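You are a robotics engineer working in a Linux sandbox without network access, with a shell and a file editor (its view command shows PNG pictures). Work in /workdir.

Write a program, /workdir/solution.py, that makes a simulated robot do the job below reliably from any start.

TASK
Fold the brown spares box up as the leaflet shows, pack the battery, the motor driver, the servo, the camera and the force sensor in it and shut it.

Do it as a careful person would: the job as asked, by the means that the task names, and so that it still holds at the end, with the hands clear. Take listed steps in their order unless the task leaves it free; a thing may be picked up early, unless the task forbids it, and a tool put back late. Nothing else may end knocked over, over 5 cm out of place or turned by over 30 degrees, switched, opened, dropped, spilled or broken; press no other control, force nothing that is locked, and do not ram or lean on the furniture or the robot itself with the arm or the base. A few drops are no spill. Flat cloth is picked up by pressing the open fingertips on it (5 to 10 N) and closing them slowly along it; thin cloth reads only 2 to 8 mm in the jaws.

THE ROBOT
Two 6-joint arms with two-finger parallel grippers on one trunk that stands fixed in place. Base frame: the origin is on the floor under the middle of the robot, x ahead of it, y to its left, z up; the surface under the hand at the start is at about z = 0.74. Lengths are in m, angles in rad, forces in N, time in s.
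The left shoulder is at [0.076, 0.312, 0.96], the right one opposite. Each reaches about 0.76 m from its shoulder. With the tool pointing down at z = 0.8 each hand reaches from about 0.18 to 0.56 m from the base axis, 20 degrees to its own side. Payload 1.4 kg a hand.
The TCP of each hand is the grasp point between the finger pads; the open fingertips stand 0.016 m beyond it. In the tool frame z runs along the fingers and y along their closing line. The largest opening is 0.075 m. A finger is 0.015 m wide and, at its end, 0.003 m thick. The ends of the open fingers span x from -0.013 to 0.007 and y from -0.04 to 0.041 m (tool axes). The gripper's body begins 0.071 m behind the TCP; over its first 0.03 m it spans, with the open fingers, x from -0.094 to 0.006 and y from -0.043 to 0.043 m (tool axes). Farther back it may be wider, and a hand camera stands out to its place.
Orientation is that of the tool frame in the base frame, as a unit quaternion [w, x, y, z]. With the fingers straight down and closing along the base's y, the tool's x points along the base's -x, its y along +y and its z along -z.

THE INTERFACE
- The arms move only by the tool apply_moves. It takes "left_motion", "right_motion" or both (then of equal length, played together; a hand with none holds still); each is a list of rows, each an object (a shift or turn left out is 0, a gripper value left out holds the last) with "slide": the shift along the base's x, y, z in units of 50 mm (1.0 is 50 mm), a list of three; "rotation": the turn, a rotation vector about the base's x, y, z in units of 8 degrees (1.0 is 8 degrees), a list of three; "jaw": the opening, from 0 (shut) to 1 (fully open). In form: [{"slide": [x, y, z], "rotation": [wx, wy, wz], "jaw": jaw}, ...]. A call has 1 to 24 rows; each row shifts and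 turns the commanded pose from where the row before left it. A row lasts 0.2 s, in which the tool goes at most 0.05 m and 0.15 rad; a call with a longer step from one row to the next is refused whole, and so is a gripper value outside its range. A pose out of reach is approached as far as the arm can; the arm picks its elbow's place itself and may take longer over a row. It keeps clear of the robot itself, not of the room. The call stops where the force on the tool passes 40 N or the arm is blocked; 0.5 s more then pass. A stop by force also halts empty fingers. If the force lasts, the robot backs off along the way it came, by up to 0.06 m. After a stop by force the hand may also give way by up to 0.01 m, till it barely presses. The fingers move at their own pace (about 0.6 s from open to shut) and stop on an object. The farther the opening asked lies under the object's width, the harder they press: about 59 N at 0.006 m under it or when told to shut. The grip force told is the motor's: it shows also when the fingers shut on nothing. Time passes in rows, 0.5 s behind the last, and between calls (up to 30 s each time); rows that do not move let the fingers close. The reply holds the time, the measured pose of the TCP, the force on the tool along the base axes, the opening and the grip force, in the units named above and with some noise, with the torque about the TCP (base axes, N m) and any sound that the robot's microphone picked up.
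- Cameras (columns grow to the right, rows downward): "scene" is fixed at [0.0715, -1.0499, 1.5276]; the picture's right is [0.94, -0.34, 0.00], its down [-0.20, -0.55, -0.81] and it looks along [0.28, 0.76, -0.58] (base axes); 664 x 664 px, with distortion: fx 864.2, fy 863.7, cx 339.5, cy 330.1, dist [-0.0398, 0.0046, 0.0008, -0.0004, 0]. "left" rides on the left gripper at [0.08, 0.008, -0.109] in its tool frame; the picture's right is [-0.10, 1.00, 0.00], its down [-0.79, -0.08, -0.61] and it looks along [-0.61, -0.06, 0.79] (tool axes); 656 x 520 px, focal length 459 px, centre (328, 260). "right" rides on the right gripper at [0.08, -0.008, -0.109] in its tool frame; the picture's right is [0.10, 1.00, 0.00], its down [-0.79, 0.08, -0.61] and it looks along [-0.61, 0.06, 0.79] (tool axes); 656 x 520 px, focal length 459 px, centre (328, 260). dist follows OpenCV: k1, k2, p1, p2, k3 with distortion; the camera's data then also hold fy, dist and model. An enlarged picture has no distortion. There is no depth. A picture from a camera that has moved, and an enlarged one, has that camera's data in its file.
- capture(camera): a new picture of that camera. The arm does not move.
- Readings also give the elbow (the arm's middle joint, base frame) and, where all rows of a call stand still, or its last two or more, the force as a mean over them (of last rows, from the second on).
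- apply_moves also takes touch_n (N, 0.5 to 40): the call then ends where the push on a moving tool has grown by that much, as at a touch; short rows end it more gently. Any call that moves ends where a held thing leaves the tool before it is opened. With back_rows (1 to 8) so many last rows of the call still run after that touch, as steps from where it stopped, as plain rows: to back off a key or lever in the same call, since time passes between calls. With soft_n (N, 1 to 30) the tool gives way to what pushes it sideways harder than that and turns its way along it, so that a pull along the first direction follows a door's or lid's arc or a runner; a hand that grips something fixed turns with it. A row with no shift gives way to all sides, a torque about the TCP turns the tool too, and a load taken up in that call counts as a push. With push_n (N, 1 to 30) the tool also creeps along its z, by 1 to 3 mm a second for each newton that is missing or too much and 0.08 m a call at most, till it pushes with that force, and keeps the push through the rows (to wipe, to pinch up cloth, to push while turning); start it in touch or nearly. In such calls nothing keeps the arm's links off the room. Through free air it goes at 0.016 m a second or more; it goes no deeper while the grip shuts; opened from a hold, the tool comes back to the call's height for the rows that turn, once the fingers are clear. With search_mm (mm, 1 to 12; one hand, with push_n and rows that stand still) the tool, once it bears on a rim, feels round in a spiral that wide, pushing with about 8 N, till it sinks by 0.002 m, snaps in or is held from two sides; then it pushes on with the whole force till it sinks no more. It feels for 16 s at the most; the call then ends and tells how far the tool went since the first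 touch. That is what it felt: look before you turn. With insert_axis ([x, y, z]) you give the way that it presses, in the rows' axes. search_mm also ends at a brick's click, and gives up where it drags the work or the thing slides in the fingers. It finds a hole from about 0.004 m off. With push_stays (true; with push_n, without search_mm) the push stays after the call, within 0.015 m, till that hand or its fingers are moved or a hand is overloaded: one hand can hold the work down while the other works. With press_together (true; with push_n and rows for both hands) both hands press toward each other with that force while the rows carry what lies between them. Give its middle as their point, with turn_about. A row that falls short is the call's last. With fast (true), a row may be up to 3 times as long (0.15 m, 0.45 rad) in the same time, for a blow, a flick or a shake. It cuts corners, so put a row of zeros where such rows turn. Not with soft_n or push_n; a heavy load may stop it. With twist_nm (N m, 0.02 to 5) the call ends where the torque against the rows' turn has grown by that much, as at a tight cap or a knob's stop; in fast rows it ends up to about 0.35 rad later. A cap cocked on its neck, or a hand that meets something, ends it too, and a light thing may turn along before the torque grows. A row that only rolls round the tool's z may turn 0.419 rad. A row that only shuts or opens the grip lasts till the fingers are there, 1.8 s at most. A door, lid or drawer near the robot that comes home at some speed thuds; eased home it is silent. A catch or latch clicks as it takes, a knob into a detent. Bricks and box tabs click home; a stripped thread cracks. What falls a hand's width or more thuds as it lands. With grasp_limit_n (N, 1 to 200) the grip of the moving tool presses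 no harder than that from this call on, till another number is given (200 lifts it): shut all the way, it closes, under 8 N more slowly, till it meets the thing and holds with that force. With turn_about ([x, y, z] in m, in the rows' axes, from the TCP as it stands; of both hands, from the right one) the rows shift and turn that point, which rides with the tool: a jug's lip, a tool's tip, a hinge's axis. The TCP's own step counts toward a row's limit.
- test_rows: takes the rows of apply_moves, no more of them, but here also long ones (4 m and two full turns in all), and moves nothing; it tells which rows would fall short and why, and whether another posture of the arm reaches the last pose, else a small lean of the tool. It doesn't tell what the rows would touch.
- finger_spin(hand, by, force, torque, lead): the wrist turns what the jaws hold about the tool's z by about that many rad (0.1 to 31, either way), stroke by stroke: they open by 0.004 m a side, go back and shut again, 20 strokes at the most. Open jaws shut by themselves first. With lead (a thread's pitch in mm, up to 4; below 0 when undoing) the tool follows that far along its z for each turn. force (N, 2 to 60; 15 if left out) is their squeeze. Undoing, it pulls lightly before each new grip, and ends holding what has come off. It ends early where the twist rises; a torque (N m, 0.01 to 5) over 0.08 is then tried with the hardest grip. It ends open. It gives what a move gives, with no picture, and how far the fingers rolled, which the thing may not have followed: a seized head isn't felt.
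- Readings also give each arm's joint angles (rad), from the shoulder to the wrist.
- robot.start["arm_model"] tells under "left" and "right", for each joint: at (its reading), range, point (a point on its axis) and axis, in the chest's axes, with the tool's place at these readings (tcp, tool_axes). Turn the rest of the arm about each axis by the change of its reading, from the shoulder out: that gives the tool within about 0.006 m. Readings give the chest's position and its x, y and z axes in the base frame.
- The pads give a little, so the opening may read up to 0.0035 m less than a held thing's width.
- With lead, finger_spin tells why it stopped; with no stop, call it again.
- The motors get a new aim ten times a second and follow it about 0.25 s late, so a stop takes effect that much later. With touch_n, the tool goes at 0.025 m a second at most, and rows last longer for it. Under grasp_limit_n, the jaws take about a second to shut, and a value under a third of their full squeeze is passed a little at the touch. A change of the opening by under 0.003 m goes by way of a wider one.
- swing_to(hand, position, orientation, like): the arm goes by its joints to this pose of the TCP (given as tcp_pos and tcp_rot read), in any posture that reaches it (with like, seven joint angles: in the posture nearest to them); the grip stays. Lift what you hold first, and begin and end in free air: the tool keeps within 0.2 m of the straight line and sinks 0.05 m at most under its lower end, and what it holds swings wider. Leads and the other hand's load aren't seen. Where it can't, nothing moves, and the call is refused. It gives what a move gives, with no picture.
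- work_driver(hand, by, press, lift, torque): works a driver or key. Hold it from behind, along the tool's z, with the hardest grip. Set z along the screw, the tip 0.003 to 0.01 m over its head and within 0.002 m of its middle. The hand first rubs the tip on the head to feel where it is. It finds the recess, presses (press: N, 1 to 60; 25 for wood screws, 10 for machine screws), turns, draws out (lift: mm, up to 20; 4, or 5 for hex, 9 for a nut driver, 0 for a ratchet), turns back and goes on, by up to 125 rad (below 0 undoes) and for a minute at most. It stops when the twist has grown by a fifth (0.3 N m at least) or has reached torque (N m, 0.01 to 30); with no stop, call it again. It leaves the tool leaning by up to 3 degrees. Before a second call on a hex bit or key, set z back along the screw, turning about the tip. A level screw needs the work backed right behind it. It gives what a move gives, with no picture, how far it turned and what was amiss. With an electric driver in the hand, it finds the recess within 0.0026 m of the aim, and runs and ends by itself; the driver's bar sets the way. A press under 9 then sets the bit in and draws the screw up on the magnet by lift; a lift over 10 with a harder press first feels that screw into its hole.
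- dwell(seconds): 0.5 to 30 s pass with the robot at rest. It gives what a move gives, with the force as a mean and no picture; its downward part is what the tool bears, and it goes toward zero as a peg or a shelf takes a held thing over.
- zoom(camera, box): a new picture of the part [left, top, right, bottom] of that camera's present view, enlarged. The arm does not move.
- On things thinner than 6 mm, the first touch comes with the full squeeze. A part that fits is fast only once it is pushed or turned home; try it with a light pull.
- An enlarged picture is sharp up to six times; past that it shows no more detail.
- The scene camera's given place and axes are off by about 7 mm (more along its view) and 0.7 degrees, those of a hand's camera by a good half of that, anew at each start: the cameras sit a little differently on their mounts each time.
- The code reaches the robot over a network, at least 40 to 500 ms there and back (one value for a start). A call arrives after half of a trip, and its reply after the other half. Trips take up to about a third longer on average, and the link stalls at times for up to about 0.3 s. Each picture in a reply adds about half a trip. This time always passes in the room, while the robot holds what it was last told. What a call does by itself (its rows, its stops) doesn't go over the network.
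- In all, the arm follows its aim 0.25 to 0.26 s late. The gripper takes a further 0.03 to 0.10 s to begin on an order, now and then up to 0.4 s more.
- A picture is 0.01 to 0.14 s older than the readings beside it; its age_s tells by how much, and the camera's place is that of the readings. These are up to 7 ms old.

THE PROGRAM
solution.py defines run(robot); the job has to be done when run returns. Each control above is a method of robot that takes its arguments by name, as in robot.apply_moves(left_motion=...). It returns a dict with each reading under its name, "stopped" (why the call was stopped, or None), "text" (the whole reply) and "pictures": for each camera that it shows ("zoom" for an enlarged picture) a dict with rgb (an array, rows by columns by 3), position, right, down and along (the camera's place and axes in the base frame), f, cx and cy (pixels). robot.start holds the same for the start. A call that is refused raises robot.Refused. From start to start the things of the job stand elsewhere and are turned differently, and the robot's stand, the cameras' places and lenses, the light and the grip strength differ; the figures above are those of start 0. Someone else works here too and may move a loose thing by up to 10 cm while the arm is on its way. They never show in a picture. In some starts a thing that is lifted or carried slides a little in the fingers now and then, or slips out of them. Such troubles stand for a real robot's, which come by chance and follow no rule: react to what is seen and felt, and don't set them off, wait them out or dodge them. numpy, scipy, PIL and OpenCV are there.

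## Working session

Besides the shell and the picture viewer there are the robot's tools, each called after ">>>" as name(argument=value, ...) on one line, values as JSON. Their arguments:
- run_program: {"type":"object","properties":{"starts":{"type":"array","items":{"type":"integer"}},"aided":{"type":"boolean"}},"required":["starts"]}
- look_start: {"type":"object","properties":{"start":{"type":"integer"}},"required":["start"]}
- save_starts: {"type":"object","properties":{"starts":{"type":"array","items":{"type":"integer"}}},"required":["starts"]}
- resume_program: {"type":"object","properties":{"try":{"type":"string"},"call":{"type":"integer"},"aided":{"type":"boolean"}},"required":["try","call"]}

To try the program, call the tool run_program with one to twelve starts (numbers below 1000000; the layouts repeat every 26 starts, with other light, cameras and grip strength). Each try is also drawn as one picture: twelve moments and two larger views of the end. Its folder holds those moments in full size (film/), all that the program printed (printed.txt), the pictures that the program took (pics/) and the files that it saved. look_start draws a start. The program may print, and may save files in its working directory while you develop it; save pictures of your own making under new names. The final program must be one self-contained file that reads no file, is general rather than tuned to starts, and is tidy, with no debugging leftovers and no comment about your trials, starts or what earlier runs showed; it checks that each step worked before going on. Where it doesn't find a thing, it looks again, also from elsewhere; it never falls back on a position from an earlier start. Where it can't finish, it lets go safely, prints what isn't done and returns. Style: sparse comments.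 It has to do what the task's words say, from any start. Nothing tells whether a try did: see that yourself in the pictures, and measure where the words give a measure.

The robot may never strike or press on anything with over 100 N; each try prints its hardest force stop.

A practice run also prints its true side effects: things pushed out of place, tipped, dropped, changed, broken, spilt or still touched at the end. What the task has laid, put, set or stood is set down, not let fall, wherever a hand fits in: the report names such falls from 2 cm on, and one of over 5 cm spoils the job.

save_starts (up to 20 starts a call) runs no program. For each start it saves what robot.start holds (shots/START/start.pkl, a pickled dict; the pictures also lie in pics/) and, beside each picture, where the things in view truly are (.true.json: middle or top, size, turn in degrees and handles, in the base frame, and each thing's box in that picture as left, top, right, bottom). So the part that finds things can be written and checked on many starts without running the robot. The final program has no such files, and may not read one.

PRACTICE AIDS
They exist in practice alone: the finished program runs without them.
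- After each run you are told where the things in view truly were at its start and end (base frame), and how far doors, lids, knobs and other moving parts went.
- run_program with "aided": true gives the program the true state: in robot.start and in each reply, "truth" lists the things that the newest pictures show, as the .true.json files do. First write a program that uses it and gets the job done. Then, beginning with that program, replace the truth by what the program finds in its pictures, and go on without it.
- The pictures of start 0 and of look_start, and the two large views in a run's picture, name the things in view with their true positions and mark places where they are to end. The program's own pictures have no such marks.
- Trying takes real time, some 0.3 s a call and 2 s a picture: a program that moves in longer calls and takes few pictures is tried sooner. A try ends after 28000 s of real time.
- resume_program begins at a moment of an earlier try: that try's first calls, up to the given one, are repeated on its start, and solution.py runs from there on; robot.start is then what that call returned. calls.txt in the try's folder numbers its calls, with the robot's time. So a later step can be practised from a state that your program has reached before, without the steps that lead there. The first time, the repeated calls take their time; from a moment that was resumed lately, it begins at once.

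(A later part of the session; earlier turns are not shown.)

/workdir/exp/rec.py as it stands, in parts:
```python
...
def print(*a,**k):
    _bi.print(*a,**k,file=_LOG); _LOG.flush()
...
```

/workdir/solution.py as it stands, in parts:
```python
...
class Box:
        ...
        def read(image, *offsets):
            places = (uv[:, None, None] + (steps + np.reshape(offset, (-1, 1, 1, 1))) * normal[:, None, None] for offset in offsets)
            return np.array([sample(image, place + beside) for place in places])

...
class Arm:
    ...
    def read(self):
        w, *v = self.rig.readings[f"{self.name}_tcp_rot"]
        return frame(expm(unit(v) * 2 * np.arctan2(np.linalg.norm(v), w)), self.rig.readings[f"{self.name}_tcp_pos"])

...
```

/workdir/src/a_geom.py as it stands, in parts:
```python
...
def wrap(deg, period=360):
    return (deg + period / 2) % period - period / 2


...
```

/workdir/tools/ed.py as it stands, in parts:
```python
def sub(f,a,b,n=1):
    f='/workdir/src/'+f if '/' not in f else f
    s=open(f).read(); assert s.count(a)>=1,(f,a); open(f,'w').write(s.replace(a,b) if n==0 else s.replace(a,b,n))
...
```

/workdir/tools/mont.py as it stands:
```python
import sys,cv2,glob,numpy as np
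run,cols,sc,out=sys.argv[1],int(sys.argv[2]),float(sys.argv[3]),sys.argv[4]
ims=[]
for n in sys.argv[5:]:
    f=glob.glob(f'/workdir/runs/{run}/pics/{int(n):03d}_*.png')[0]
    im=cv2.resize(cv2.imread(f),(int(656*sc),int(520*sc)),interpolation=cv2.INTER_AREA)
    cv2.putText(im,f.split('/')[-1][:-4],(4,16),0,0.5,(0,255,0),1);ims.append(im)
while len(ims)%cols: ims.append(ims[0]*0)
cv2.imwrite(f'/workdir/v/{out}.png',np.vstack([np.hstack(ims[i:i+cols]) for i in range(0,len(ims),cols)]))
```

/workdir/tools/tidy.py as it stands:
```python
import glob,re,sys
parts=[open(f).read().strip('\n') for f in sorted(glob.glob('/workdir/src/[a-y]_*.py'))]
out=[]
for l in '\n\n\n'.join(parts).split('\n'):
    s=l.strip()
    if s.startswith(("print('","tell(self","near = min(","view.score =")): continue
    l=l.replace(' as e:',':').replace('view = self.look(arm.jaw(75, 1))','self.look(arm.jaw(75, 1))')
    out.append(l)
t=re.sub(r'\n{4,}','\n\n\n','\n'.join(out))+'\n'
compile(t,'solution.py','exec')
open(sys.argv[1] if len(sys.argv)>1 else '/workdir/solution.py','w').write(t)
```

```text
truly, at the start (base frame, m): brown spares box middle [0.454, -0.093, 0.741], turned 33.0 degrees; battery middle [0.4, 0.306, 0.749], turned -160.0 degrees; brown spares box inside top [0.453, -0.092, 0.743], turned 33.0 degrees; motor driver middle [0.549, 0.275, 0.749], turned -176.0 degrees; servo middle [0.699, -0.293, 0.75], turned -63.0 degrees; camera middle [0.379, -0.36, 0.75], turned -106.0 degrees; force sensor middle [0.378, 0.397, 0.749], turned -128.0 degrees; brown spares box left lid wing middle [0.247, 0.035, 0.741], turned to 0.0 degrees (shut 90.0, open 0.0); brown spares box lid flap middle [0.283, 0.174, 0.741], turned to 0.0 degrees (shut 90.0, open 0.0); brown spares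 box lid middle [0.338, 0.089, 0.741], turned to -0.0 degrees (shut 90.0, open 0.0); brown spares box left back ear middle [0.298, -0.062, 0.741], turned to 0.0 degrees (shut 90.0, open 0.0); brown spares box back wall middle [0.395, 0.0, 0.741], turned to -0.0 degrees (shut 90.0, open 0.0); socket middle [0.59, -0.72, 0.974], turned -92.0 degrees; brown spares box right lid wing middle [0.425, 0.149, 0.741], turned to 0.0 degrees (shut 90.0, open 0.0); brown spares box left front ear middle [0.418, -0.25, 0.741], turned to -0.0 degrees (shut 90.0, open 0.0); brown spares box right back ear middle [0.492, 0.062, 0.741], turned to 0.0 degrees (shut 90.0, open 0.0)
truly, at the end (base frame, m): brown spares box middle [0.394, -0.021, 0.741], turned 1.0 degrees; battery middle [0.429, 0.015, 0.752], turned -178.0 degrees; brown spares box inside top [0.394, -0.019, 0.743], turned 1.0 degrees; motor driver middle [0.397, -0.052, 0.752], turned 91.0 degrees; servo middle [0.362, 0.011, 0.753], turned -2.0 degrees; camera middle [0.446, -0.041, 0.753], turned -88.0 degrees; force sensor middle [0.345, -0.05, 0.752], turned -126.0 degrees; brown spares box wall top middle [0.396, -0.104, 0.79], turned to 77.0 degrees (shut 90.0, open 0.0); brown spares box left front ear middle [0.334, -0.106, 0.766], turned to 89.6 degrees (shut 90.0, open 0.0); brown spares box front wall middle [0.396, -0.108, 0.766], turned to 89.6 degrees (shut 90.0, open 0.0); brown spares box inner wall middle [0.396, -0.101, 0.767], turned to 101.9 degrees (shut 90.0, open 0.0); brown spares box lid flap middle [0.396, -0.096, 0.773], turned to 88.0 degrees (shut 90.0, open 0.0); brown spares box left back ear middle [0.327, 0.061, 0.766], turned to 89.5 degrees (shut 90.0, open 0.0); brown spares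 box back wall middle [0.392, 0.067, 0.766], turned to 87.3 degrees (shut 90.0, open 0.0); brown spares box left lid wing middle [0.31, -0.019, 0.773], turned to 97.8 degrees (shut 90.0, open 0.0); brown spares box left side middle [0.302, -0.023, 0.766], turned to 89.0 degrees (shut 90.0, open 0.0)
truly, parts that move: brown spares box left lid wing turns from 90 (shut) to 0 (open) degrees: 0 at the start, 0 to 169.3 on the way, 97.8 at the end; brown spares box lid flap turns from 90 (shut) to 0 (open) degrees: 0 at the start, -0.1 to 124.2 on the way, 88 at the end; brown spares box lid turns from 90 (shut) to 0 (open) degrees: -0 at the start, -0.4 to 91.4 on the way, 91.4 at the end; brown spares box left back ear turns from 90 (shut) to 0 (open) degrees: 0 at the start, -2.5 to 172 on the way, 89.5 at the end; brown spares box back wall turns from 90 (shut) to 0 (open) degrees: -0 at the start, -0.3 to 90.5 on the way, 87.3 at the end; brown spares box right lid wing turns from 90 (shut) to 0 (open) degrees: 0 at the start, 0 to 172 on the way, 99.4 at the end; brown spares box left front ear turns from 90 (shut) to 0 (open) degrees: -0 at the start, -2.5 to 146.9 on the way, 89.6 at the end; brown spares box right back ear turns from 90 (shut) to 0 (open) degrees: 0 at the start, -21.2 to 172 on the way, 89.5 at the end
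The box is folded, packed and shut.

start 96: the program ran to its end; ended at 1186 s after 457 calls; force stops 2, the hardest at 40 N; side effects: none; picture: runs/087_start96/film.png
truly, at the start (base frame, m): brown spares box middle [0.532, 0.075, 0.741], turned 3.0 degrees; battery middle [0.427, 0.544, 0.749], turned -83.0 degrees; brown spares box inside top [0.532, 0.077, 0.743], turned 3.0 degrees; motor driver middle [0.476, 0.459, 0.749], turned -19.0 degrees; servo middle [0.344, -0.106, 0.75], turned 133.0 degrees; camera middle [0.357, -0.183, 0.75], turned 39.0 degrees; force sensor middle [0.342, 0.529, 0.749], turned -47.0 degrees; brown spares box left lid wing middle [0.415, 0.289, 0.741], turned to 0.0 degrees (shut 90.0, open 0.0); brown spares box left front ear middle [0.422, -0.043, 0.741], turned to -0.0 degrees (shut 90.0, open 0.0); brown spares box left side middle [0.416, 0.069, 0.741], turned to 0.0 degrees (shut 90.0, open 0.0); brown spares box left back ear middle [0.411, 0.18, 0.741], turned to 0.0 degrees (shut 90.0, open 0.0); brown spares box lid flap middle [0.516, 0.392, 0.741], turned to 0.0 degrees (shut 90.0, open 0.0); brown spares box lid middle [0.521, 0.291, 0.741], turned to 0.0 degrees (shut 90.0, open 0.0); brown spares box back wall middle [0.526, 0.186, 0.741], turned to -0.0 degrees (shut 90.0, open 0.0); brown spares box front wall middle [0.537, -0.035, 0.741], turned to -0.0 degrees (shut 90.0, open 0.0); brown spares box wall top middle [0.539, -0.063, 0.741], turned to -0.0 degrees (shut 90.0, open 0.0)
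truly, at the end (base frame, m): brown spares box middle [0.395, -0.011, 0.741], turned -2.0 degrees; battery middle [0.436, 0.024, 0.752], turned 179.0 degrees; brown spares box inside top [0.396, -0.01, 0.743], turned -2.0 degrees; motor driver middle [0.397, -0.037, 0.752], turned -93.0 degrees; servo middle [0.358, 0.025, 0.753], turned 179.0 degrees; camera middle [0.445, -0.038, 0.753], turned -91.0 degrees; force sensor middle [0.345, -0.036, 0.752], turned -49.0 degrees; brown spares box wall top middle [0.392, -0.095, 0.79], turned to 77.5 degrees (shut 90.0, open 0.0); brown spares box left front ear middle [0.33, -0.092, 0.766], turned to 89.6 degrees (shut 90.0, open 0.0); brown spares box front wall middle [0.392, -0.098, 0.766], turned to 89.5 degrees (shut 90.0, open 0.0); brown spares box inner wall middle [0.393, -0.091, 0.767], turned to 101.4 degrees (shut 90.0, open 0.0); brown spares box lid flap middle [0.393, -0.086, 0.772], turned to 87.8 degrees (shut 90.0, open 0.0); socket middle [0.59, -0.57, 0.974], turned -92.0 degrees; brown spares box left back ear middle [0.334, 0.074, 0.766], turned to 89.6 degrees (shut 90.0, open 0.0); brown spares box back wall middle [0.399, 0.076, 0.766], turned to 87.4 degrees (shut 90.0, open 0.0); brown spares box right back ear middle [0.463, 0.07, 0.766], turned to 89.7 degrees (shut 90.0, open 0.0)
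truly, parts that move: brown spares box left lid wing turns from 90 (shut) to 0 (open) degrees: 0 at the start, 0 to 172 on the way, 99.7 at the end; brown spares box left front ear turns from 90 (shut) to 0 (open) degrees: -0 at the start, -5.5 to 147.1 on the way, 89.6 at the end; brown spares box left side turns from 90 (shut) to 0 (open) degrees: 0 at the start, 0 to 137.2 on the way, 89.1 at the end; brown spares box left back ear turns from 90 (shut) to 0 (open) degrees: 0 at the start, -5.5 to 172.1 on the way, 89.6 at the end; brown spares box lid flap turns from 90 (shut) to 0 (open) degrees: 0 at the start, 0 to 122.3 on the way, 87.8 at the end; brown spares box lid turns from 90 (shut) to 0 (open) degrees: 0 at the start, -0.5 to 91.7 on the way, 91.7 at the end; brown spares box back wall turns from 90 (shut) to 0 (open) degrees: -0 at the start, -0.3 to 90.6 on the way, 87.4 at the end; brown spares box front wall turns from 90 (shut) to 0 (open) degrees: -0 at the start, -0.5 to 90.9 on the way, 89.5 at the end
The box is folded, packed and shut.

start 97: the program ran to its end; ended at 1114 s after 495 calls; force stops 2, the hardest at 40 N; side effects: none; picture: runs/087_start97/film.png
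truly, at the start (base frame, m): brown spares box middle [0.439, -0.128, 0.741], turned -19.0 degrees; battery middle [0.635, 0.249, 0.749], turned 17.0 degrees; brown spares box inside top [0.439, -0.127, 0.743], turned -19.0 degrees; motor driver middle [0.297, 0.029, 0.749], turned -88.0 degrees; servo middle [0.285, -0.361, 0.75], turned -25.0 degrees; camera middle [0.365, -0.432, 0.75], turned 134.0 degrees; force sensor middle [0.284, 0.207, 0.749], turned 24.0 degrees; brown spares box left back ear middle [0.365, 0.014, 0.741], turned to 0.0 degrees (shut 90.0, open 0.0); brown spares box left front ear middle [0.293, -0.197, 0.741], turned to -0.0 degrees (shut 90.0, open 0.0); brown spares box left side middle [0.329, -0.091, 0.741], turned to 0.0 degrees (shut 90.0, open 0.0); brown spares box inner wall middle [0.385, -0.284, 0.741], turned to 0.0 degrees (shut 90.0, open 0.0); brown spares box wall top middle [0.394, -0.259, 0.741], turned to -0.0 degrees (shut 90.0, open 0.0); brown spares box front wall middle [0.403, -0.233, 0.741], turned to -0.0 degrees (shut 90.0, open 0.0); brown spares box left lid wing middle [0.41, 0.114, 0.741], turned to 0.0 degrees (shut 90.0, open 0.0); brown spares box back wall middle [0.475, -0.024, 0.741], turned to -0.0 degrees (shut 90.0, open 0.0); brown spares box right front ear middle [0.511, -0.272, 0.741], turned to -0.0 degrees (shut 90.0, open 0.0)
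truly, at the end (base frame, m): brown spares box middle [0.377, -0.027, 0.741], turned 2.0 degrees; battery middle [0.411, 0.011, 0.752], turned 3.0 degrees; brown spares box inside top [0.377, -0.026, 0.743], turned 2.0 degrees; motor driver middle [0.38, -0.048, 0.752], turned -87.0 degrees; servo middle [0.331, 0.01, 0.753], turned 2.0 degrees; camera middle [0.431, -0.052, 0.753], turned 93.0 degrees; force sensor middle [0.333, -0.051, 0.752], turned 28.0 degrees; brown spares box wall top middle [0.381, -0.111, 0.79], turned to 78.5 degrees (shut 90.0, open 0.0); brown spares box left front ear middle [0.318, -0.113, 0.766], turned to 89.6 degrees (shut 90.0, open 0.0); brown spares box front wall middle [0.381, -0.114, 0.766], turned to 89.5 degrees (shut 90.0, open 0.0); brown spares box inner wall middle [0.381, -0.107, 0.767], turned to 100.5 degrees (shut 90.0, open 0.0); brown spares box lid flap middle [0.381, -0.103, 0.773], turned to 87.8 degrees (shut 90.0, open 0.0); brown spares box left back ear middle [0.309, 0.053, 0.766], turned to 89.6 degrees (shut 90.0, open 0.0); brown spares box back wall middle [0.374, 0.06, 0.766], turned to 87.4 degrees (shut 90.0, open 0.0); brown spares box left lid wing middle [0.293, -0.027, 0.773], turned to 99.6 degrees (shut 90.0, open 0.0); brown spares box left side middle [0.285, -0.031, 0.766], turned to 89.1 degrees (shut 90.0, open 0.0)
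truly, parts that move: brown spares box left back ear turns from 90 (shut) to 0 (open) degrees: 0 at the start, -11.1 to 172 on the way, 89.6 at the end; brown spares box left front ear turns from 90 (shut) to 0 (open) degrees: -0 at the start, -11.1 to 147.6 on the way, 89.6 at the end; brown spares box left side turns from 90 (shut) to 0 (open) degrees: 0 at the start, 0 to 139.9 on the way, 89.1 at the end; brown spares box inner wall turns from 90 (shut) to 0 (open) degrees: 0 at the start, -0.1 to 120.7 on the way, 100.5 at the end; brown spares box wall top turns from 90 (shut) to 0 (open) degrees: -0 at the start, -1.4 to 81 on the way, 78.5 at the end; brown spares box front wall turns from 90 (shut) to 0 (open) degrees: -0 at the start, -1 to 95.2 on the way, 89.5 at the end; brown spares box left lid wing turns from 90 (shut) to 0 (open) degrees: 0 at the start, 0 to 172 on the way, 99.6 at the end; brown spares box back wall turns from 90 (shut) to 0 (open) degrees: -0 at the start, -0.5 to 90.5 on the way, 87.4 at the end
The box is folded, packed and shut.

start 98: the program ran to its end; ended at 1108 s after 452 calls; force stops 1, the hardest at 40 N; side effects: none; picture: runs/087_start98/film.png
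truly, at the start (base frame, m): brown spares box middle [0.456, -0.011, 0.741], turned 8.0 degrees; battery middle [0.269, 0.323, 0.749], turned -176.0 degrees; brown spares box inside top [0.456, -0.01, 0.743], turned 8.0 degrees; motor driver middle [0.444, 0.396, 0.749], turned 84.0 degrees; servo middle [0.461, -0.29, 0.75], turned -29.0 degrees; camera middle [0.28, 0.029, 0.75], turned 176.0 degrees; force sensor middle [0.319, 0.475, 0.749], turned -61.0 degrees; brown spares box left lid wing middle [0.321, 0.192, 0.741], turned to 0.0 degrees (shut 90.0, open 0.0); brown spares box lid flap middle [0.413, 0.303, 0.741], turned to 0.0 degrees (shut 90.0, open 0.0); brown spares box lid middle [0.427, 0.203, 0.741], turned to 0.0 degrees (shut 90.0, open 0.0); brown spares box left back ear middle [0.327, 0.082, 0.741], turned to 0.0 degrees (shut 90.0, open 0.0); brown spares box back wall middle [0.441, 0.099, 0.741], turned to -0.0 degrees (shut 90.0, open 0.0); brown spares box right lid wing middle [0.531, 0.221, 0.741], turned to 0.0 degrees (shut 90.0, open 0.0); brown spares box left front ear middle [0.357, -0.138, 0.741], turned to -0.0 degrees (shut 90.0, open 0.0); brown spares box inner wall middle [0.479, -0.175, 0.741], turned to 0.0 degrees (shut 90.0, open 0.0); brown spares box right back ear middle [0.555, 0.114, 0.741], turned to 0.0 degrees (shut 90.0, open 0.0)
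truly, at the end (base frame, m): brown spares box middle [0.392, -0.025, 0.741], turned -3.0 degrees; battery middle [0.43, 0.006, 0.752], turned -3.0 degrees; brown spares box inside top [0.392, -0.023, 0.743], turned -3.0 degrees; motor driver middle [0.392, -0.053, 0.752], turned -94.0 degrees; servo middle [0.356, 0.008, 0.753], turned -2.0 degrees; camera middle [0.442, -0.056, 0.753], turned 86.0 degrees; force sensor middle [0.341, -0.054, 0.752], turned -64.0 degrees; brown spares box wall top middle [0.387, -0.108, 0.79], turned to 76.9 degrees (shut 90.0, open 0.0); brown spares box left front ear middle [0.324, -0.105, 0.766], turned to 89.6 degrees (shut 90.0, open 0.0); brown spares box front wall middle [0.387, -0.112, 0.766], turned to 89.6 degrees (shut 90.0, open 0.0); brown spares box inner wall middle [0.387, -0.105, 0.767], turned to 102.1 degrees (shut 90.0, open 0.0); brown spares box lid flap middle [0.387, -0.1, 0.773], turned to 88.0 degrees (shut 90.0, open 0.0); brown spares box left back ear middle [0.332, 0.062, 0.766], turned to 89.5 degrees (shut 90.0, open 0.0); brown spares box back wall middle [0.397, 0.063, 0.766], turned to 87.3 degrees (shut 90.0, open 0.0); brown spares box lid middle [0.392, -0.018, 0.791], turned to 91.5 degrees (shut 90.0, open 0.0); brown spares box left lid wing middle [0.308, -0.016, 0.773], turned to 99.9 degrees (shut 90.0, open 0.0)
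truly, parts that move: brown spares box left lid wing turns from 90 (shut) to 0 (open) degrees: 0 at the start, 0 to 172 on the way, 99.9 at the end; brown spares box lid flap turns from 90 (shut) to 0 (open) degrees: 0 at the start, 0 to 124.6 on the way, 88 at the end; brown spares box lid turns from 90 (shut) to 0 (open) degrees: 0 at the start, -1.1 to 91.5 on the way, 91.5 at the end; brown spares box left back ear turns from 90 (shut) to 0 (open) degrees: 0 at the start, -2.5 to 172.1 on the way, 89.5 at the end; brown spares box back wall turns from 90 (shut) to 0 (open) degrees: -0 at the start, -0.4 to 90.5 on the way, 87.3 at the end; brown spares box right lid wing turns from 90 (shut) to 0 (open) degrees: 0 at the start, 0 to 172 on the way, 99.3 at the end; brown spares box left front ear turns from 90 (shut) to 0 (open) degrees: -0 at the start, -2.5 to 93.6 on the way, 89.6 at the end; brown spares box inner wall turns from 90 (shut) to 0 (open) degrees: 0 at the start, -0.1 to 122.9 on the way, 102.1 at the end
The box is folded, packed and shut.
```

```bash
cd /workdir && cp -r src exp/src_087 && cp solution.py exp/solution_087.py && ls runs/087_start93/ runs/087_start93/film && ls runs/087_start93/pics | grep png | tr '\n' ' ' && grep -n -i "stop" runs/087_start93/calls.txt | head; head -3 runs/087_start93/calls.txt | cut -c1-300
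```

```text
runs/087_start93/:
calls.txt
film
film.png
pics
printed.txt
solution.py

runs/087_start93/film:
00_0s.png
01_40s.png
02_79s.png
03_105s.png
04_158s.png
05_223s.png
06_320s.png
07_443s.png
08_625s.png
09_736s.png
10_870s.png
11_1012s.png
000_left.png 000_right.png 000_scene.png 001_scene.png 003_left.png 004_right.png 007_left.png 008_right.png 011_left.png 012_right.png 014_left.png 015_right.png 019_left.png 020_right.png 023_left.png 034_left.png 045_left.png 050_right.png 057_right.png 059_left.png 063_right.png 068_right.png 072_left.png 079_left.png 082_left.png 088_left.png 091_left.png 098_left.png 100_left.png 105_right.png 113_right.png 117_left.png 124_left.png 127_left.png 133_left.png 135_right.png 138_left.png 144_left.png 149_left.png 157_right.png 165_right.png 169_right.png 178_left.png 182_right.png 192_left.png 196_right.png 202_right.png 204_left.png 207_right.png 214_right.png 216_right.png 243_right.png 245_left.png 248_right.png 253_right.png 256_left.png 261_left.png 263_right.png 266_left.png 269_left.png 275_left.png 280_left.png 285_left.png 287_left.png 290_right.png 295_right.png 297_left.png 304_left.png 307_left.png 312_left.png 316_right.png 319_left.png 321_left.png 328_left.png 333_left.png 338_left.png 340_left.png 346_left.png 348_right.png 351_left.png 356_left.png 358_left.png 363_left.png 366_right.png 369_left.png 386_left.png 388_left.png 394_left.png 398_left.png 402_left.png 404_left.png 410_left.png 414_left.png 416_right.png 423_right.png 427_right.png 429_right.png 434_right.png 438_right.png 440_left.png 447_left.png 451_left.png 454_right.png 469_right.png 488_right.png 490_right.png 1 0.2 s capture
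2 2.8 s apply_moves
3 3.0 s capture
```

View /workdir/runs/087_start93/film.png

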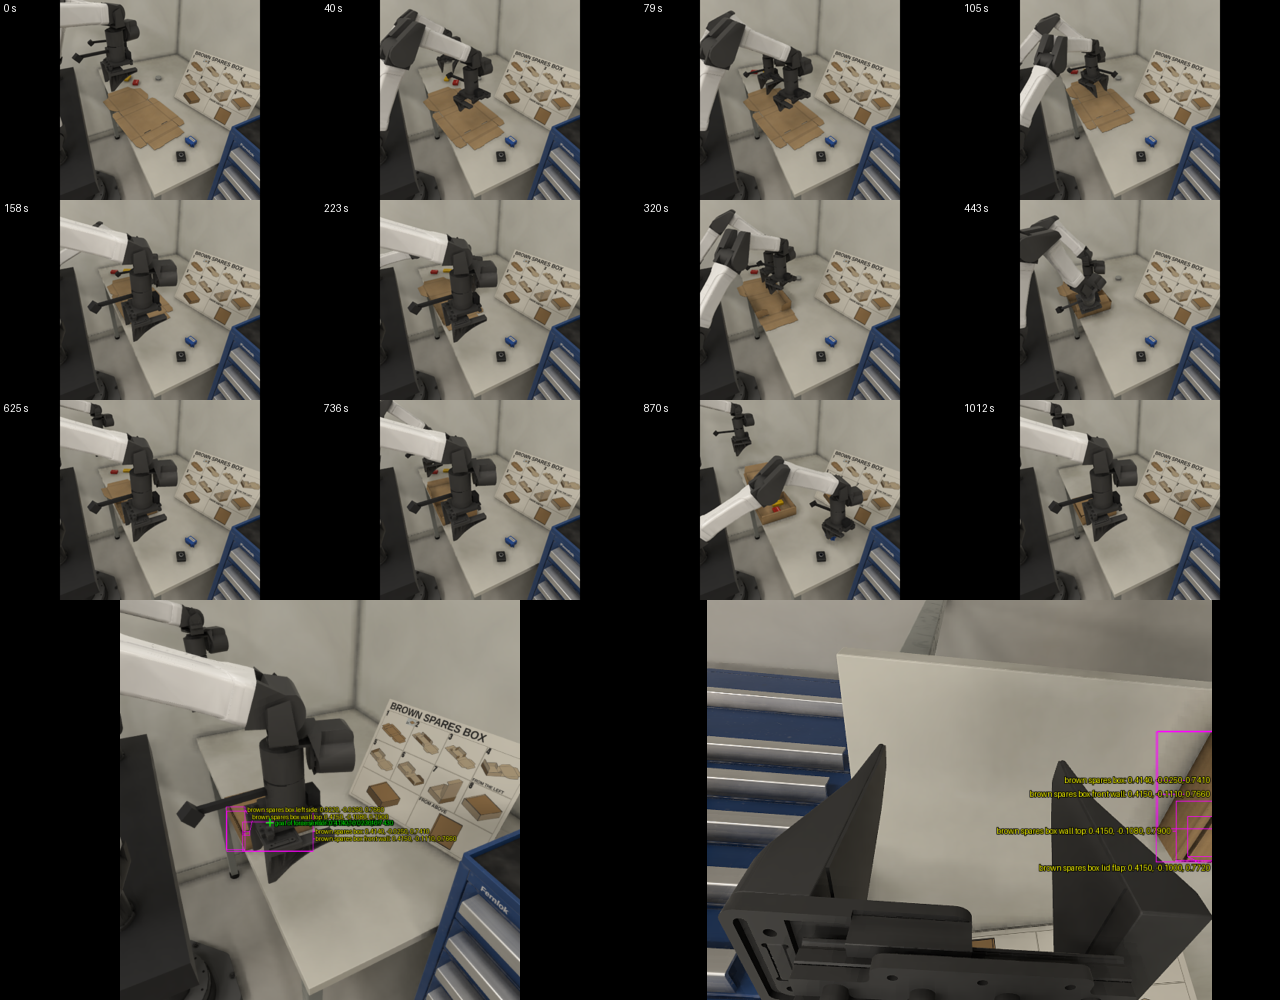

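```bash
cd /workdir && ./py tools/mont.py 087_start93 4 0.6 m93 427 429 438 440 447 451 454 469 && ls v/m93.png && cat src/h_job.py | sed -n 1,200p
```

```text
v/m93.png
# The job.

class Job(Folder):
    def lay_out(self):
        """Takes the bench to reach as far as the things on it, and picks the blank's working place."""
        blank, parts = self.box.cloud(), np.array([part.pose[:3, 3] for part in self.parts])
        low, high = np.r_[blank, parts].min(0), np.r_[blank, parts].max(0)
        self.blocks = [np.array([(low[0] + 0.12, -2, 0), (2, low[1] - 0.08, 0.98)]), np.array([(-1, max(high[1] + 0.13, 0.55), 0), (2, 2, 2)])]
        self.spots = np.array([(x, y, TABLE) for x in np.arange(max(self.edge + 0.05, 0.26), 0.61, 0.02)
                               for y in np.arange(low[1] + 0.005, max(high[1], 0.48), 0.02) if x < blank[:, 0].max() - 0.03 or y > 0.36])
        facing, x = np.sign(self.box.pose[1, 1]), max(self.edge + 0.086, 0.38)
        least = low[1] + (0.29 if facing > 0 else 0.4)

        def cost(y):
            self.site = on_table(x, y, 90 - 90 * facing)
            return 300 * abs(y - 0.03 * facing) + 1500 * max(0, least - y) + np.clip(-600 * self.room(parts), 0, 12).sum()

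        cost(min(np.arange(-0.03, 0.085, 0.01), key=cost))
        print('site', self.edge, self.site[:2, 3] * 1000, self.room(parts) * 1000, parts[:, :2].ravel() * 1000)

    def nearest_first(self, kind):
        return [f"left {kind}", f"right {kind}"][::round(self.site[0, 0])]

    def site_for(self, name):
        """The working place for a crease: one on the robot's side has to lie over the bench, one on the far side in reach."""
        beyond = (self.site @ PANELS[name].hinge)[0, 3] - self.site[0, 3]
        x = max(self.edge + 0.138, 0.385) if beyond < 0 else np.clip(self.edge + 0.08, 0.375, 0.43)
        return shift(x - self.site[0, 3]) @ self.site if abs(beyond) > 0.05 else self.site

    def room(self, points):
        """By how much a part at each point would be clear of the work on the blank and of its way there."""
        outline = np.r_[RIM[::3], GRID[::5]]
        work = apply(self.site, np.r_[outline, [(x, -0.215, 0) for x in (-0.02, 0.02)]])
        first = self.site_for(self.nearest_first("side")[0])
        way = np.concatenate([apply(blend(self.box.pose, first, share), outline) for share in (0.25, 0.5, 0.75, 1)])
        return np.min([np.linalg.norm(points[:, None] - cloud, axis=2).min(1) - margin for cloud, margin in ((work, 0.07), (way, 0.04))], axis=0)

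    def make_room(self, allowed, sure):
        """Sets parts that lie in the way aside."""
        for part in self.parts:
            def better_spots():
                here, others = part.pose[:3, 3], np.array([other.pose[:3, 3] for other in self.parts if other is not part])
                room = np.minimum(self.room(self.spots), np.linalg.norm(self.spots[:, None] - others, axis=2).min(1) - 0.08)
                reach = np.hypot(self.spots[:, 0] - 0.06, self.spots[:, 1] - 0.3 * np.sign(here[1]))
                costs = np.linalg.norm(self.spots - here, axis=1) - 12 * np.minimum(room, 0.015) + 5 * np.maximum(reach - 0.5, 0)
                now = self.room(here[None])[0]
                return [self.spots[i] for i in np.argsort(costs)[:3] if now < -allowed and room[i] > now + 0.018 and reach[i] < 0.58]

            def step(attempt):
                if attempt or not sure:
                    self.locate(part)
                    spots[:] = better_spots()
                if spots:
                    self.move(part, [(2 * i, shift(*spot) @ rz(yaw)) for i, spot in enumerate(spots) for yaw in range(0, 360, 30)])
                spots.clear()

            spots = better_spots()
            self.insist(f"the {part.name} would not be set aside", lambda: not spots, step, crease=None)

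    def insist(self, complaint, done, step, tries=5, crease="base"):
        """Repeats a step until it has worked, with the blank at the working place for a crease, if one is named."""
        cramped, nudges = False, itertools.cycle((-0.012, 0, 0.015))
        for attempt in range(tries):
            try:
                if cramped:
                    self.let_go()
                if done():
                    return
                if crease and cramped:
                    self.drag(shift(next(nudges), -0.4 * self.site[1, 3]) @ self.site_for(crease))
                elif crease:
                    self.settle(crease)
                cramped = False
                step(attempt)
            except Stopped as e:
                print('STOPPED', e)
                self.back_off()
            except OutOfReach as e:
                print('REACH', e)
                cramped = True
        if not done():
            raise Failed(complaint)

    def settle(self, name):
        site, hinge = self.site_for(name), PANELS[name].hinge

        def placed():
            self.measured()
            off = np.maximum(np.abs(gap(self.box.pose, site)), np.abs(gap(self.box.pose @ hinge, site @ hinge)))
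            return np.all(off[[0, 1, 5]] < (0.028, 0.038, 0.15)) and self.box.pose[0, 3] > min(site[0, 3], self.edge + 0.08) - 0.018

        self.make_room(0.035, sure=False)
        self.insist("the blank would not slide into place", placed, lambda attempt: self.drag(site), 8, None)

    def lift_edge(self, name):
        chain, tried = FRONT if name in FRONT else [name], []

        def raised():
            self.measured(chain[0]), self.measured(name)
            angles = [self.box.angle[link] for link in chain]
            return sum(angles) > 45 or spot(chain, angles, PANELS[name].width)[1] > 7.8

        self.insist(f"the {name} would not lift", raised, lambda attempt: self.pry(name, tried), 16, name)

    def stand_up(self, name, least, angle):
        presses = []

        def step(attempt):
            self.lift_edge(name)
            if attempt > 1 and self.box.angle[name] < 22:
                self.pry(name, [])
                self.lift_edge(name)
            presses.append(self.box.angle[name] > 45)
            self.crease(name, angle + 2 * sum(presses), 12 if "side" in name else 7)

        self.lift_edge(name)
        self.insist(f"the {name} would not stay up", lambda: self.measured(name) > least - 2 * sum(presses), step, 7)

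    def fold_front(self, attempt):
        def curled():
            return self.measured("front wall") > 14 and self.measured("inner wall") + self.box.angle["wall top"] > 50

        def curl(attempt):
            self.lift_edge("inner wall")
            self.curl_front(128 + 4 * attempt)

        self.insist("the inner wall would not bend over", curled, curl, 4)
        self.roll_front()

    def turn_in(self, name, least):
        self.insist(f"the {name} would not stay in", lambda: self.box.angle[name] > 45 and self.measured(name) > least,
                    lambda attempt: self.fold_ear(name, 19 if name in FRONT_EARS else 0, 1.5 + attempt))

    def prepare(self):
        self.insist("the blank is not to be measured", lambda: self.edge, lambda attempt: self.survey(), 3, None)
        self.lay_out()
        self.make_room(0.005, sure=True)

    def fold_tray(self):
        for name in self.nearest_first("side"):
            self.stand_up(name, 72, 142)
        for name in FRONT_EARS + BACK_EARS:
            self.turn_in(name, 64 if name in FRONT_EARS else 86)
        self.insist("the inner wall's tabs would not go home", lambda: self.box.locked, self.fold_front)

    def fold_lid(self):
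        self.site = shift(y=-np.clip(self.site[1, 3] * self.site[1, 1] + 0.01, 0, 0.07) * self.site[1, 1]) @ self.site
        for name in self.nearest_first("wing")[::-1]:
            self.stand_up(name, 90, 170)
        self.stand_up("flap", 52, 120)
        self.let_go()
        for name in BACK_EARS:
            self.box.expect(name, self.box.angle[name], 6)
        for name in BACK_EARS:
            self.turn_in(name, 83)
        for name in ("left wing", "right wing", *BACK_EARS):
            self.box.expect(name, self.box.angle[name], 0.1)
        self.insist("the back wall would not rise", lambda: self.measured("back wall") + self.box.angle["lid"] / 2 > 28,
                    lambda attempt: self.raise_back(), tries=4)

    def in_place(self):
        """After an upset, sees how the lid stands and brings a displaced tray back."""
        box = self.box
        if self.lost:
            self.measured()
            box.expect("back wall", box.angle["back wall"], 4.9)
            box.expect("back wall", self.measured("back wall"), 0.5)
        displaced = np.any(np.abs(gap(box.pose, self.site))[[0, 1, 5]] > (0.06, 0.07, 0.25))
        if displaced and not self.nearer(-1).load and box.angle["back wall"] + box.angle["lid"] < 120:
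            self.tow(self.site)
            self.measured()
        return self

    def fill(self):
        for name in BACK:
            self.box.expect(name, self.box.angle[name], 0.5)
        for part in self.parts:
            self.insist(f"the {part.name} would not go in", lambda: part.packed, lambda attempt: self.in_place().pack(part), 9, None)

    def is_shut(self):
        """Whether a fresh picture shows the lid down, with none of the parts in sight and no card sticking out."""
        box = self.box
        if self.measured("back wall") + self.measured("lid") < 170:
            return False
        view = self.look(self.face(apply(box.pose, (0, -0.04, 0.048)), 120, [], across=box.pose[:3, 1]))
        print('shut?', box.mismatch(view), [part.name for part in view.parts])
        if self.lost or box.mismatch(view) > 0.6 or any(self.overhang(part) < 5 for part in view.parts):
            box.expect_all(BACK, (55, 50, 55), (20, 20, 20))
            self.measured("back wall"), self.measured("lid")
            return False
        return box.angle["back wall"] + box.angle["lid"] > 174

    def close(self):
        self.insist("the lid would not shut", self.is_shut, lambda attempt: self.in_place().shut(), 6, None)

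    def retire(self):
        for arm in self.arms:
            if arm.load:
                free = self.spots[self.room(self.spots) > -0.02]
                spots = free[np.argsort(np.linalg.norm(free - arm.pose[:3, 3], axis=1))[:6]]
```

View /workdir/v/m93.png

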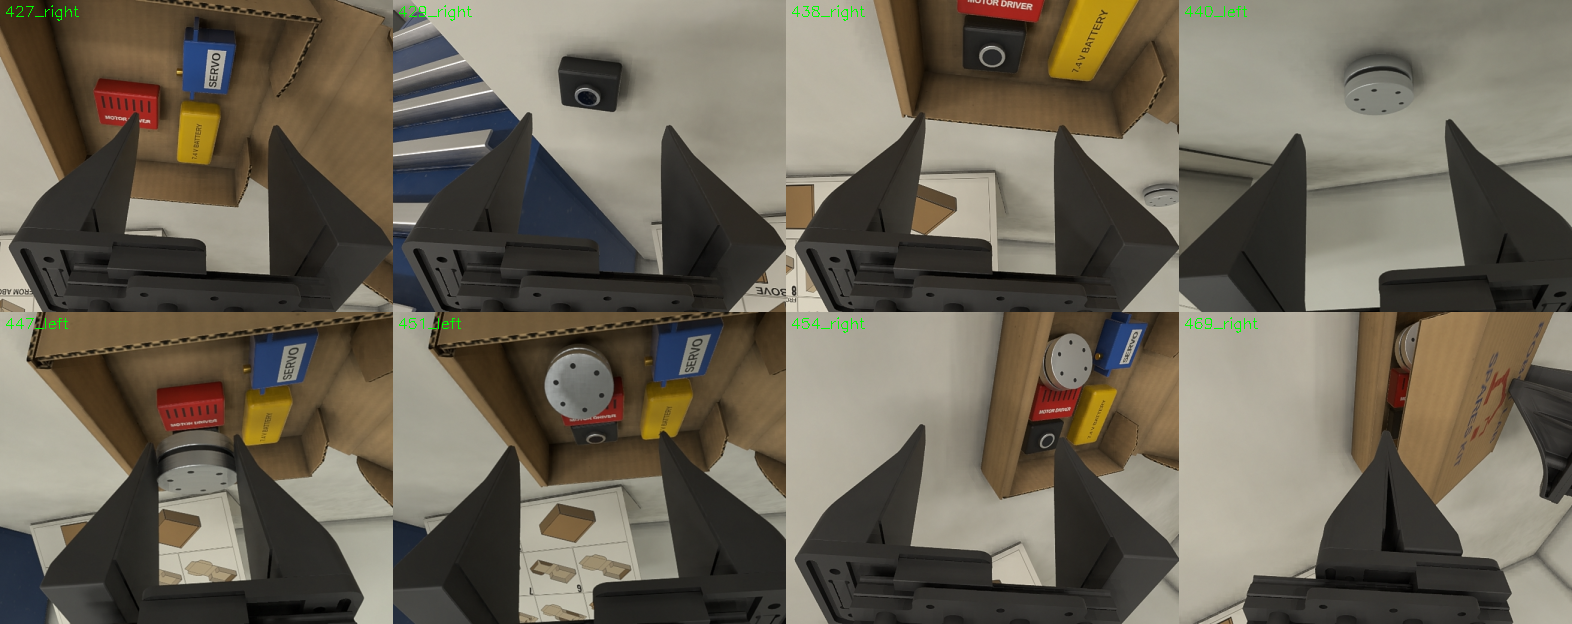

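```bash
cd /workdir && cat > /tmp/lint.py <<'E'
import ast,re,tokenize,collections
s=open('solution.py').read()
t=ast.parse(s)
names=collections.Counter(re.findall(r'[A-Za-z_]\w*',s))
for n in ast.walk(t):
    if isinstance(n,(ast.FunctionDef,ast.ClassDef)) and names[n.name]<2: print('unused def',n.name)
    if isinstance(n,(ast.Import,ast.ImportFrom)):
        for a in n.names:
            if names[(a.asname or a.name).split('.')[0]]<2: print('unused import',a.name)
for n in t.body:
    if isinstance(n,ast.Assign):
        for x in ast.walk(n.targets[0]):
            if isinstance(x,ast.Name) and names[x.id]<2: print('unused const',x.id)
for f in ast.walk(t):
    if isinstance(f,ast.FunctionDef):
        st={x.id for x in ast.walk(f) if isinstance(x,ast.Name) and isinstance(x.ctx,ast.Store)}
        ld={x.id for x in ast.walk(f) if isinstance(x,ast.Name) and isinstance(x.ctx,ast.Load)}
        ar={a.arg for a in f.args.args}-{'self','attempt'}
        for v in (st|ar)-ld-{'_'}: print('unused local',f.name,v)
at=collections.Counter((x.attr,type(x.ctx).__name__) for x in ast.walk(t) if isinstance(x,ast.Attribute))
for (a,c) in at:
    if c=='Store' and (a,'Load') not in at: print('attr never read',a)
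print('--- comments')
for tok in tokenize.generate_tokens(open('solution.py').readline):
    if tok.type==tokenize.COMMENT: print(tok.start[0],tok.string)
print('longest',max(map(len,s.splitlines())))
E
./py /tmp/lint.py; sed -n 1,22p solution.py; sed -n 2238,2271p solution.py; grep -n -i -E "trial|earlier run|start [0-9]|debug|TODO|showed" solution.py
```

```text
unused def wrap
unused def run
unused local marked pose
unused local marked view
unused local marked patch
unused local marked pose
unused local marked pose
unused local shape size
--- comments
19 # Frames: 4 x 4 matrices, angles in degrees, mm() takes millimetres.
126 # Pictures
232 # The blank, in mm from the middle of its base, y toward the lid.
597 # The parts. Sizes and their places in the box are in mm.
757 # The arms. Poses are those of the fingertips' middle, with the tool's axes.
765 # Spread of the errors: joint zeros, shoulder place, camera place and turn, sag.
767 # Balls (x, y, z, radius) that cover a finger and the rest of the hand.
1034 # The bench: what is where, how to get about without touching it, and how to look at it.
1182 # Being back at the place of an alarm means that the box had not moved and that the view from here is poor.
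1262 # Springy card follows the opening fingers, so they open all the way before they rise far.
1338 # Moving parts.
1440 # The hand's shadow can spoil the close view of a part that has just been seen from farther off.
1528 # Folding.
1778 # The blank winds up the wrist of the hand that pins it, which takes up some of the push.
1826 # A finger's slanting flank may face the ear only if the hand sways well away from it.
1881 # Under this limit the jaws shut slowly; the hand follows so that the outer finger stays put.
1907 # A front wall that leans in bars the side walls' way, so it is drawn back under load.
1917 # The fingertip strokes downward as it closes, which draws the wall top over.
1984 # A lid that is creased already is pushed at its root, or its wings would come down on the ears.
1996 # The lid springs back, so the hand has to leave the way it came.
2056 # The job.
longest 146
"""Folds the brown spares box, packs the five parts in it and shuts it."""
import contextlib
import itertools
import re

import cv2
import numpy as np
from scipy.optimize import least_squares

TABLE = 0.74
CARD = 0.003
ROW = 0.2


class Failed(Exception):
    pass


# Frames: 4 x 4 matrices, angles in degrees, mm() takes millimetres.

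def unit(v):
    v = np.asarray(v, float)
        if self.lost or box.mismatch(view) > 0.6 or any(self.overhang(part) < 5 for part in view.parts):
            box.expect_all(BACK, (55, 50, 55), (20, 20, 20))
            self.measured("back wall"), self.measured("lid")
            return False
        return box.angle["back wall"] + box.angle["lid"] > 174

    def close(self):
        self.insist("the lid would not shut", self.is_shut, lambda attempt: self.in_place().shut(), 6, None)

    def retire(self):
        for arm in self.arms:
            if arm.load:
                free = self.spots[self.room(self.spots) > -0.02]
                spots = free[np.argsort(np.linalg.norm(free - arm.pose[:3, 3], axis=1))[:6]]
                self.put(arm, [(0, shift(*spot) @ rz(yaw)) for spot in spots for yaw in range(0, 360, 30)], False)
            self.let_go(arm)
        for arm in self.arms:
            self.park(arm).go()


def run(robot):
    job = Job(robot)
    steps = [("find the blank and the parts", job.prepare), ("fold the tray", job.fold_tray), ("fold the lid", job.fold_lid),
             ("pack the parts", job.fill), ("shut the box", job.close)]
    try:
        while steps:
            steps[0][1]()
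            steps.pop(0)
        print("The box is folded, packed and shut.")
    except (Failed, robot.Refused) as trouble:
        print(f"Stopped, as {trouble}. Not done: {', '.join(name for name, _ in steps)}.")
        job.back_off()
    with contextlib.suppress(Failed, robot.Refused):
        job.retire()
```

```bash
cd /workdir && grep -n -A3 "def wrap" src/*.py; grep -n "wrap(" src/*.py | head; sed -n '/^# Moving parts/,/^# Folding/p' solution.py
```

```text
src/a_geom.py:42:def wrap(deg, period=360):
src/a_geom.py-43-    return (deg + period / 2) % period - period / 2
src/a_geom.py-44-
src/a_geom.py-45-
src/a_geom.py:42:def wrap(deg, period=360):
# Moving parts.

class Hold:
    """How the jaws sit on a part: their turn against it, the width between them and the hand's lean."""

    def __init__(self, turned, span, pitch, sway):
        self.turned, self.span, self.pitch, self.sway = turned, span, pitch, sway
        self.opening = min(75, span + 24)

    def frame(self, shut=True, righted=0.0):
        """The hand in the part's frame. Shutting squares the part in the jaws; righting the hand tilts the part."""
        low = 1 + 6 * sind(abs(self.pitch)) + self.opening / 2 * sind(abs(self.sway))
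        turned, sway = (90 * round(self.turned / 90), 0) if shut else (self.turned, self.sway)
        centre = mm(z=8 + 24 * sind(abs(self.pitch) * righted))
        return centre @ rz(turned) @ ry(self.pitch * (1 - righted)) @ rx(sway) @ DOWN @ mm(z=(8 - low) / cosd(self.pitch))


class Mover(Bench):
    def awkwardness(self, arm, pose, above, opening, cloud):
        slack = min(arm.slack(pose), arm.slack(above))
        if slack < 2 or off_block(arm.balls(arm.believed(above), 75), BODY) < 0:
            return np.inf
        room = min(apart(arm.balls(blend(pose, above, share))[-16:], as_balls(cloud, 0.003)) for share in (0, 0.5, 1))
        cost = max(0, 8 - slack) + 3000 * max(0, 0.005 - self.clearance(arm, pose, opening, cloud, False))
        cost += 3000 * max(self.crowding(arm, pose), self.crowding(arm, above))
        return cost + 2000 * max(0, 0.018 - room) if room > 0.003 else np.inf

    def best_release(self, arm, hold, places, cloud):
        best = (np.inf, None, None)
        for (cost, place), righted in itertools.product(places, (0, 0.5, 1) if hold.pitch else (0,)):
            cost, pose = cost + abs(hold.pitch) * righted, place @ hold.frame(righted=righted)
            if cost < best[0]:
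                cost += self.awkwardness(arm, pose, mm(z=72) @ pose, hold.span + 6, cloud)
                best = min(best, (cost, pose, place), key=lambda entry: entry[0])
        return best

    def best_grasp(self, part, places, arms):
        cloud, best, releases, part.lying = self.standing(), (np.inf, None, None), {}, False
        holds = sorted((cost + 0.6 * abs(pitch) + 2 * abs(sway), turned, span, pitch, sway) for (cost, turned, span), pitch, sway
                       in itertools.product(part.grips(), (0, -12, 12, -22, 22, -30, 30, -37, 37, -44, 44), (0, -8, 8, -14, 14)))
        for (cost, *style), arm in itertools.product(holds, arms):
            if cost > best[0] - 20:
                break
            hold = Hold(*style)
            pose = part.pose @ hold.frame(shut=False)
            cost += self.awkwardness(arm, pose, pose @ mm(z=-48), hold.opening, cloud)
            cost += sum(max(0, 25 - 400 * unlike(old, pose @ mm(z=-20))) for old in self.mishaps[-12:])
            cost += min(np.abs(arm.posture(pose @ mm(z=-48)) - arm.posture(arm.goal)).max() / 4, 20)
            if cost < best[0]:
                key = arm, round(hold.turned / 90) % 4, hold.pitch
                if key not in releases:
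                    releases[key] = self.best_release(arm, hold, places, cloud)[0]
                best = min(best, (cost + releases[key], arm, hold), key=lambda entry: entry[0])
        part.lying = True
        return best[1:]

    def draw_in(self, part):
        """Slides a part that cannot be gripped where it lies to a handier place, under the shut fingertips."""
        x, y, _ = part.pose[:3, 3]
        arm, part.lying = self.left if y > 0 else self.right, False
        out = (x - 0.06, y - 0.3 * arm.side)
        top = on_table(x, y, atand(*out[::-1])) @ mm(-4, 0, part.size[2])
        end = top @ shift(np.clip(0.42 - np.hypot(*out), -0.06, 0.1))
        grips = [ry(-lean) @ rz(turned) @ DOWN for lean in (0, -25, 30, 44, 50, 56, 60) for turned in (90, -90)]
        cloud = self.standing()
        grips = [grip for grip in grips if all(self.possible(arm, place @ grip, 0, cloud=cloud) for place in (top, mm(z=20) @ top, end))]
        if not grips:
            raise Failed(f"the {part.name} is out of reach")
        self.travel(arm.jaw(0), mm(z=20) @ top @ grips[0]).land(top @ grips[0]).press(6).go()
        part.pose = end @ inv(top) @ part.pose
        arm.to(end @ grips[0], speed=0.05, push=arm.push).to(mm(z=60) @ arm.goal).go()

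    def locate(self, part):
        if part in (self.left.load, self.right.load):
            return
        part.lying, tried = False, []
        for above in (110, 150, 150):
            if not part.lying:
                self.glance(self.face(part.pose[:3, 3], above, tried))
        self.search([part])

    def pick(self, part, places):
        """Looks from just over the part until it lies as planned, and takes it up."""
        seen, arm, before = False, None, None
        for attempt in range(7):
            if not part.lying:
                self.locate(part)
            still = arm and unlike(before, part.pose, 0) < 0.012
            arm, hold = self.best_grasp(part, places, [arm] if still else [])
            if arm is None:
                arm, hold = self.best_grasp(part, places, self.arms)
            if arm is None:
                self.draw_in(part)
                continue
            grasp, before = part.pose @ hold.frame(shut=False), part.pose
            if seen and unlike(arm.goal, grasp @ mm(z=-48), 0.06) < 0.022:
                break
            self.travel(arm.jaw(75), grasp @ mm(z=-48), grasp)
            if seen and still and attempt > 2:
                break
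            view = self.glance(arm)
            arm.trust(view)
            # The hand's shadow can spoil the close view of a part that has just been seen from farther off.
            seen = part.lying = part in view.parts or attempt > 2
        else:
            raise Stopped(f"the {part.name} does not lie still")
        part.lying = False
        arm.jaw(hold.opening).to(grasp @ mm(z=-30), grasp @ mm(z=-7), speed=0.1).to(grasp, speed=0.03, push=(0, 0, -3)).go()
        arm.jaw(0, 1).go(grasp_limit_n=PART_GRIP)
        if arm.width < 14:
            raise Stopped(f"the jaws missed the {part.name}")
        arm.load, arm.hold, hold.span = part, hold, arm.width + 2
        return arm.to(grasp @ mm(z=-36), speed=0.1).go()

    def passing(self, arm, corner, goal):
        """A free pose at or over a corner of the way, given in the box's frame, turned toward the goal if there is room."""
        cloud, poses = self.box.cloud(), []
        for (wider, higher), model in itertools.product(((1, 0), (1.08, 0), (1.08, 25), (1.08, 60), (1, 100), (1, 150)), (goal, arm.goal)):
            point = apply(self.box.pose, (np.multiply(corner, (wider, wider, 1)) + (0, 0, higher)) / 1000)
            there, then = (atand(y - 0.3 * arm.side, x - 0.06) for x, y, _ in (point, model[:3, 3]))
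            poses.append(self.within_reach(arm, frame((rz(there - then) @ model)[:3, :3], point)))
        return max(poses, key=lambda pose: min(0.016, self.clearance(arm, pose, cloud=cloud, other=False), arm.slack(pose) / 100))

    def carry(self, arm, goal):
        """Goes round the far side of the lid, so that the part stays over the bench."""
        to_box, far = inv(self.box.pose), np.sign(self.box.pose[0, 0])
        (x, y, _), (_, goal_y, _) = 1000 * apply(to_box, [arm.goal[:3, 3], goal[:3, 3]])
        if self.box.locked and y > 110 > goal_y:
            corners = [(x, max(y, 335), 40), (150 * far, 335, 40)] if x * far < 120 else []
            for corner in [*corners, (150 * far, 70, 72)]:
                self.travel(arm, self.passing(arm, corner, goal))
        return self.travel(arm, goal).go()

    def put(self, arm, places, in_box):
        part, before = arm.load, self.box.pose
        arm.load = None
        _, pose, place = self.best_release(arm, arm.hold, places, self.standing())
        arm.load = part
        if pose is None:
            raise Failed(f"there is no place for the {part.name} within reach")
        self.carry(arm, mm(z=72 if in_box else 36) @ pose)
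        if in_box:
            self.confirm(arm)
            pose, place = (self.box.pose @ inv(before) @ T for T in (pose, place))
        if arm.width < 12:
            raise Stopped(f"the {part.name} has slipped")
        arm.to(mm(z=55 if in_box else 30) @ pose).to(mm(z=14) @ pose, speed=0.09).to(pose, speed=0.03).go()
        arm.load, part.pose, part.lying = None, place, True
        arm.jaw(arm.width + 10, 1).wait(1).to(pose @ mm(z=-26), mm(z=72) @ pose, speed=0.1).go(grasp_limit_n=200)

    def move(self, part, places, in_box=False):
        arm = next((arm for arm in self.arms if arm.load is part), None) or self.pick(part, places)
        self.put(arm, places, in_box)
        return arm

    def slots(self, part):
        """Places in the box for a part, with their cost, around its own and clear of those packed."""
        x, y, yaw = part.slot
        places = []
        for turned in (0, 180, 90, 270):
            offers = []
            for right, back in itertools.product(range(-12, 13, 4), repeat=2):
                place = mm(x + right, y + back, 4) @ rz(yaw + turned)
                over = np.abs(1000 * apply(place, part.shape(part.size))[:, :2] - (0, 2)) - (72, 62)
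                gaps = [apart(part.balls(self.box.pose @ place), other.balls()) for other in self.parts if other.packed and other is not part]
                cost = 0.6 * np.hypot(right, back) + 4 * max(0, over.max()) + 3000 * max(0, 0.002 - min(gaps, default=1))
                offers.append((cost + abs(sind(turned)) * (part.size[0] - part.size[1]), self.box.pose @ place))
            places += sorted(offers, key=lambda offer: offer[0])[:5]
        return sorted(places, key=lambda offer: offer[0])

    def overhang(self, part):
        """How many mm a part reaches beyond the room that the lid's wings and flap leave in the box."""
        corners = 1000 * apply(inv(self.box.pose) @ part.pose, part.shape(part.flat))[:, :2]
        return (np.abs(corners - (0, 3)) - (81, 77)).max()

    def stowed(self, part):
        return part.lying and self.overhang(part) < part.leeway

    def pack(self, part):
        self.measured()
        if not part.lying:
            self.locate(part)
        if not self.stowed(part):
            part.leeway += 7 * (self.overhang(part) < 25)
            arm = self.move(part, self.slots(part), in_box=True)
            if part not in self.look(arm.jaw(75, 1)).parts:
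                self.look(self.face(part.pose[:3, 3], 110, [arm.goal]))
        part.packed = self.stowed(part)


# Folding.
```

```bash
cd /workdir && python3 - <<'E'
import sys
sys.path.insert(0,'tools')
from ed import *
sub('a_geom.py','''def wrap(deg, period=360):
    return (deg + period / 2) % period - period / 2


''','')
E
python3 tools/tidy.py && diff exp/solution_087.py solution.py
```

```text
42,45d41
< def wrap(deg, period=360):
<     return (deg + period / 2) % period - period / 2
< 
< 
```

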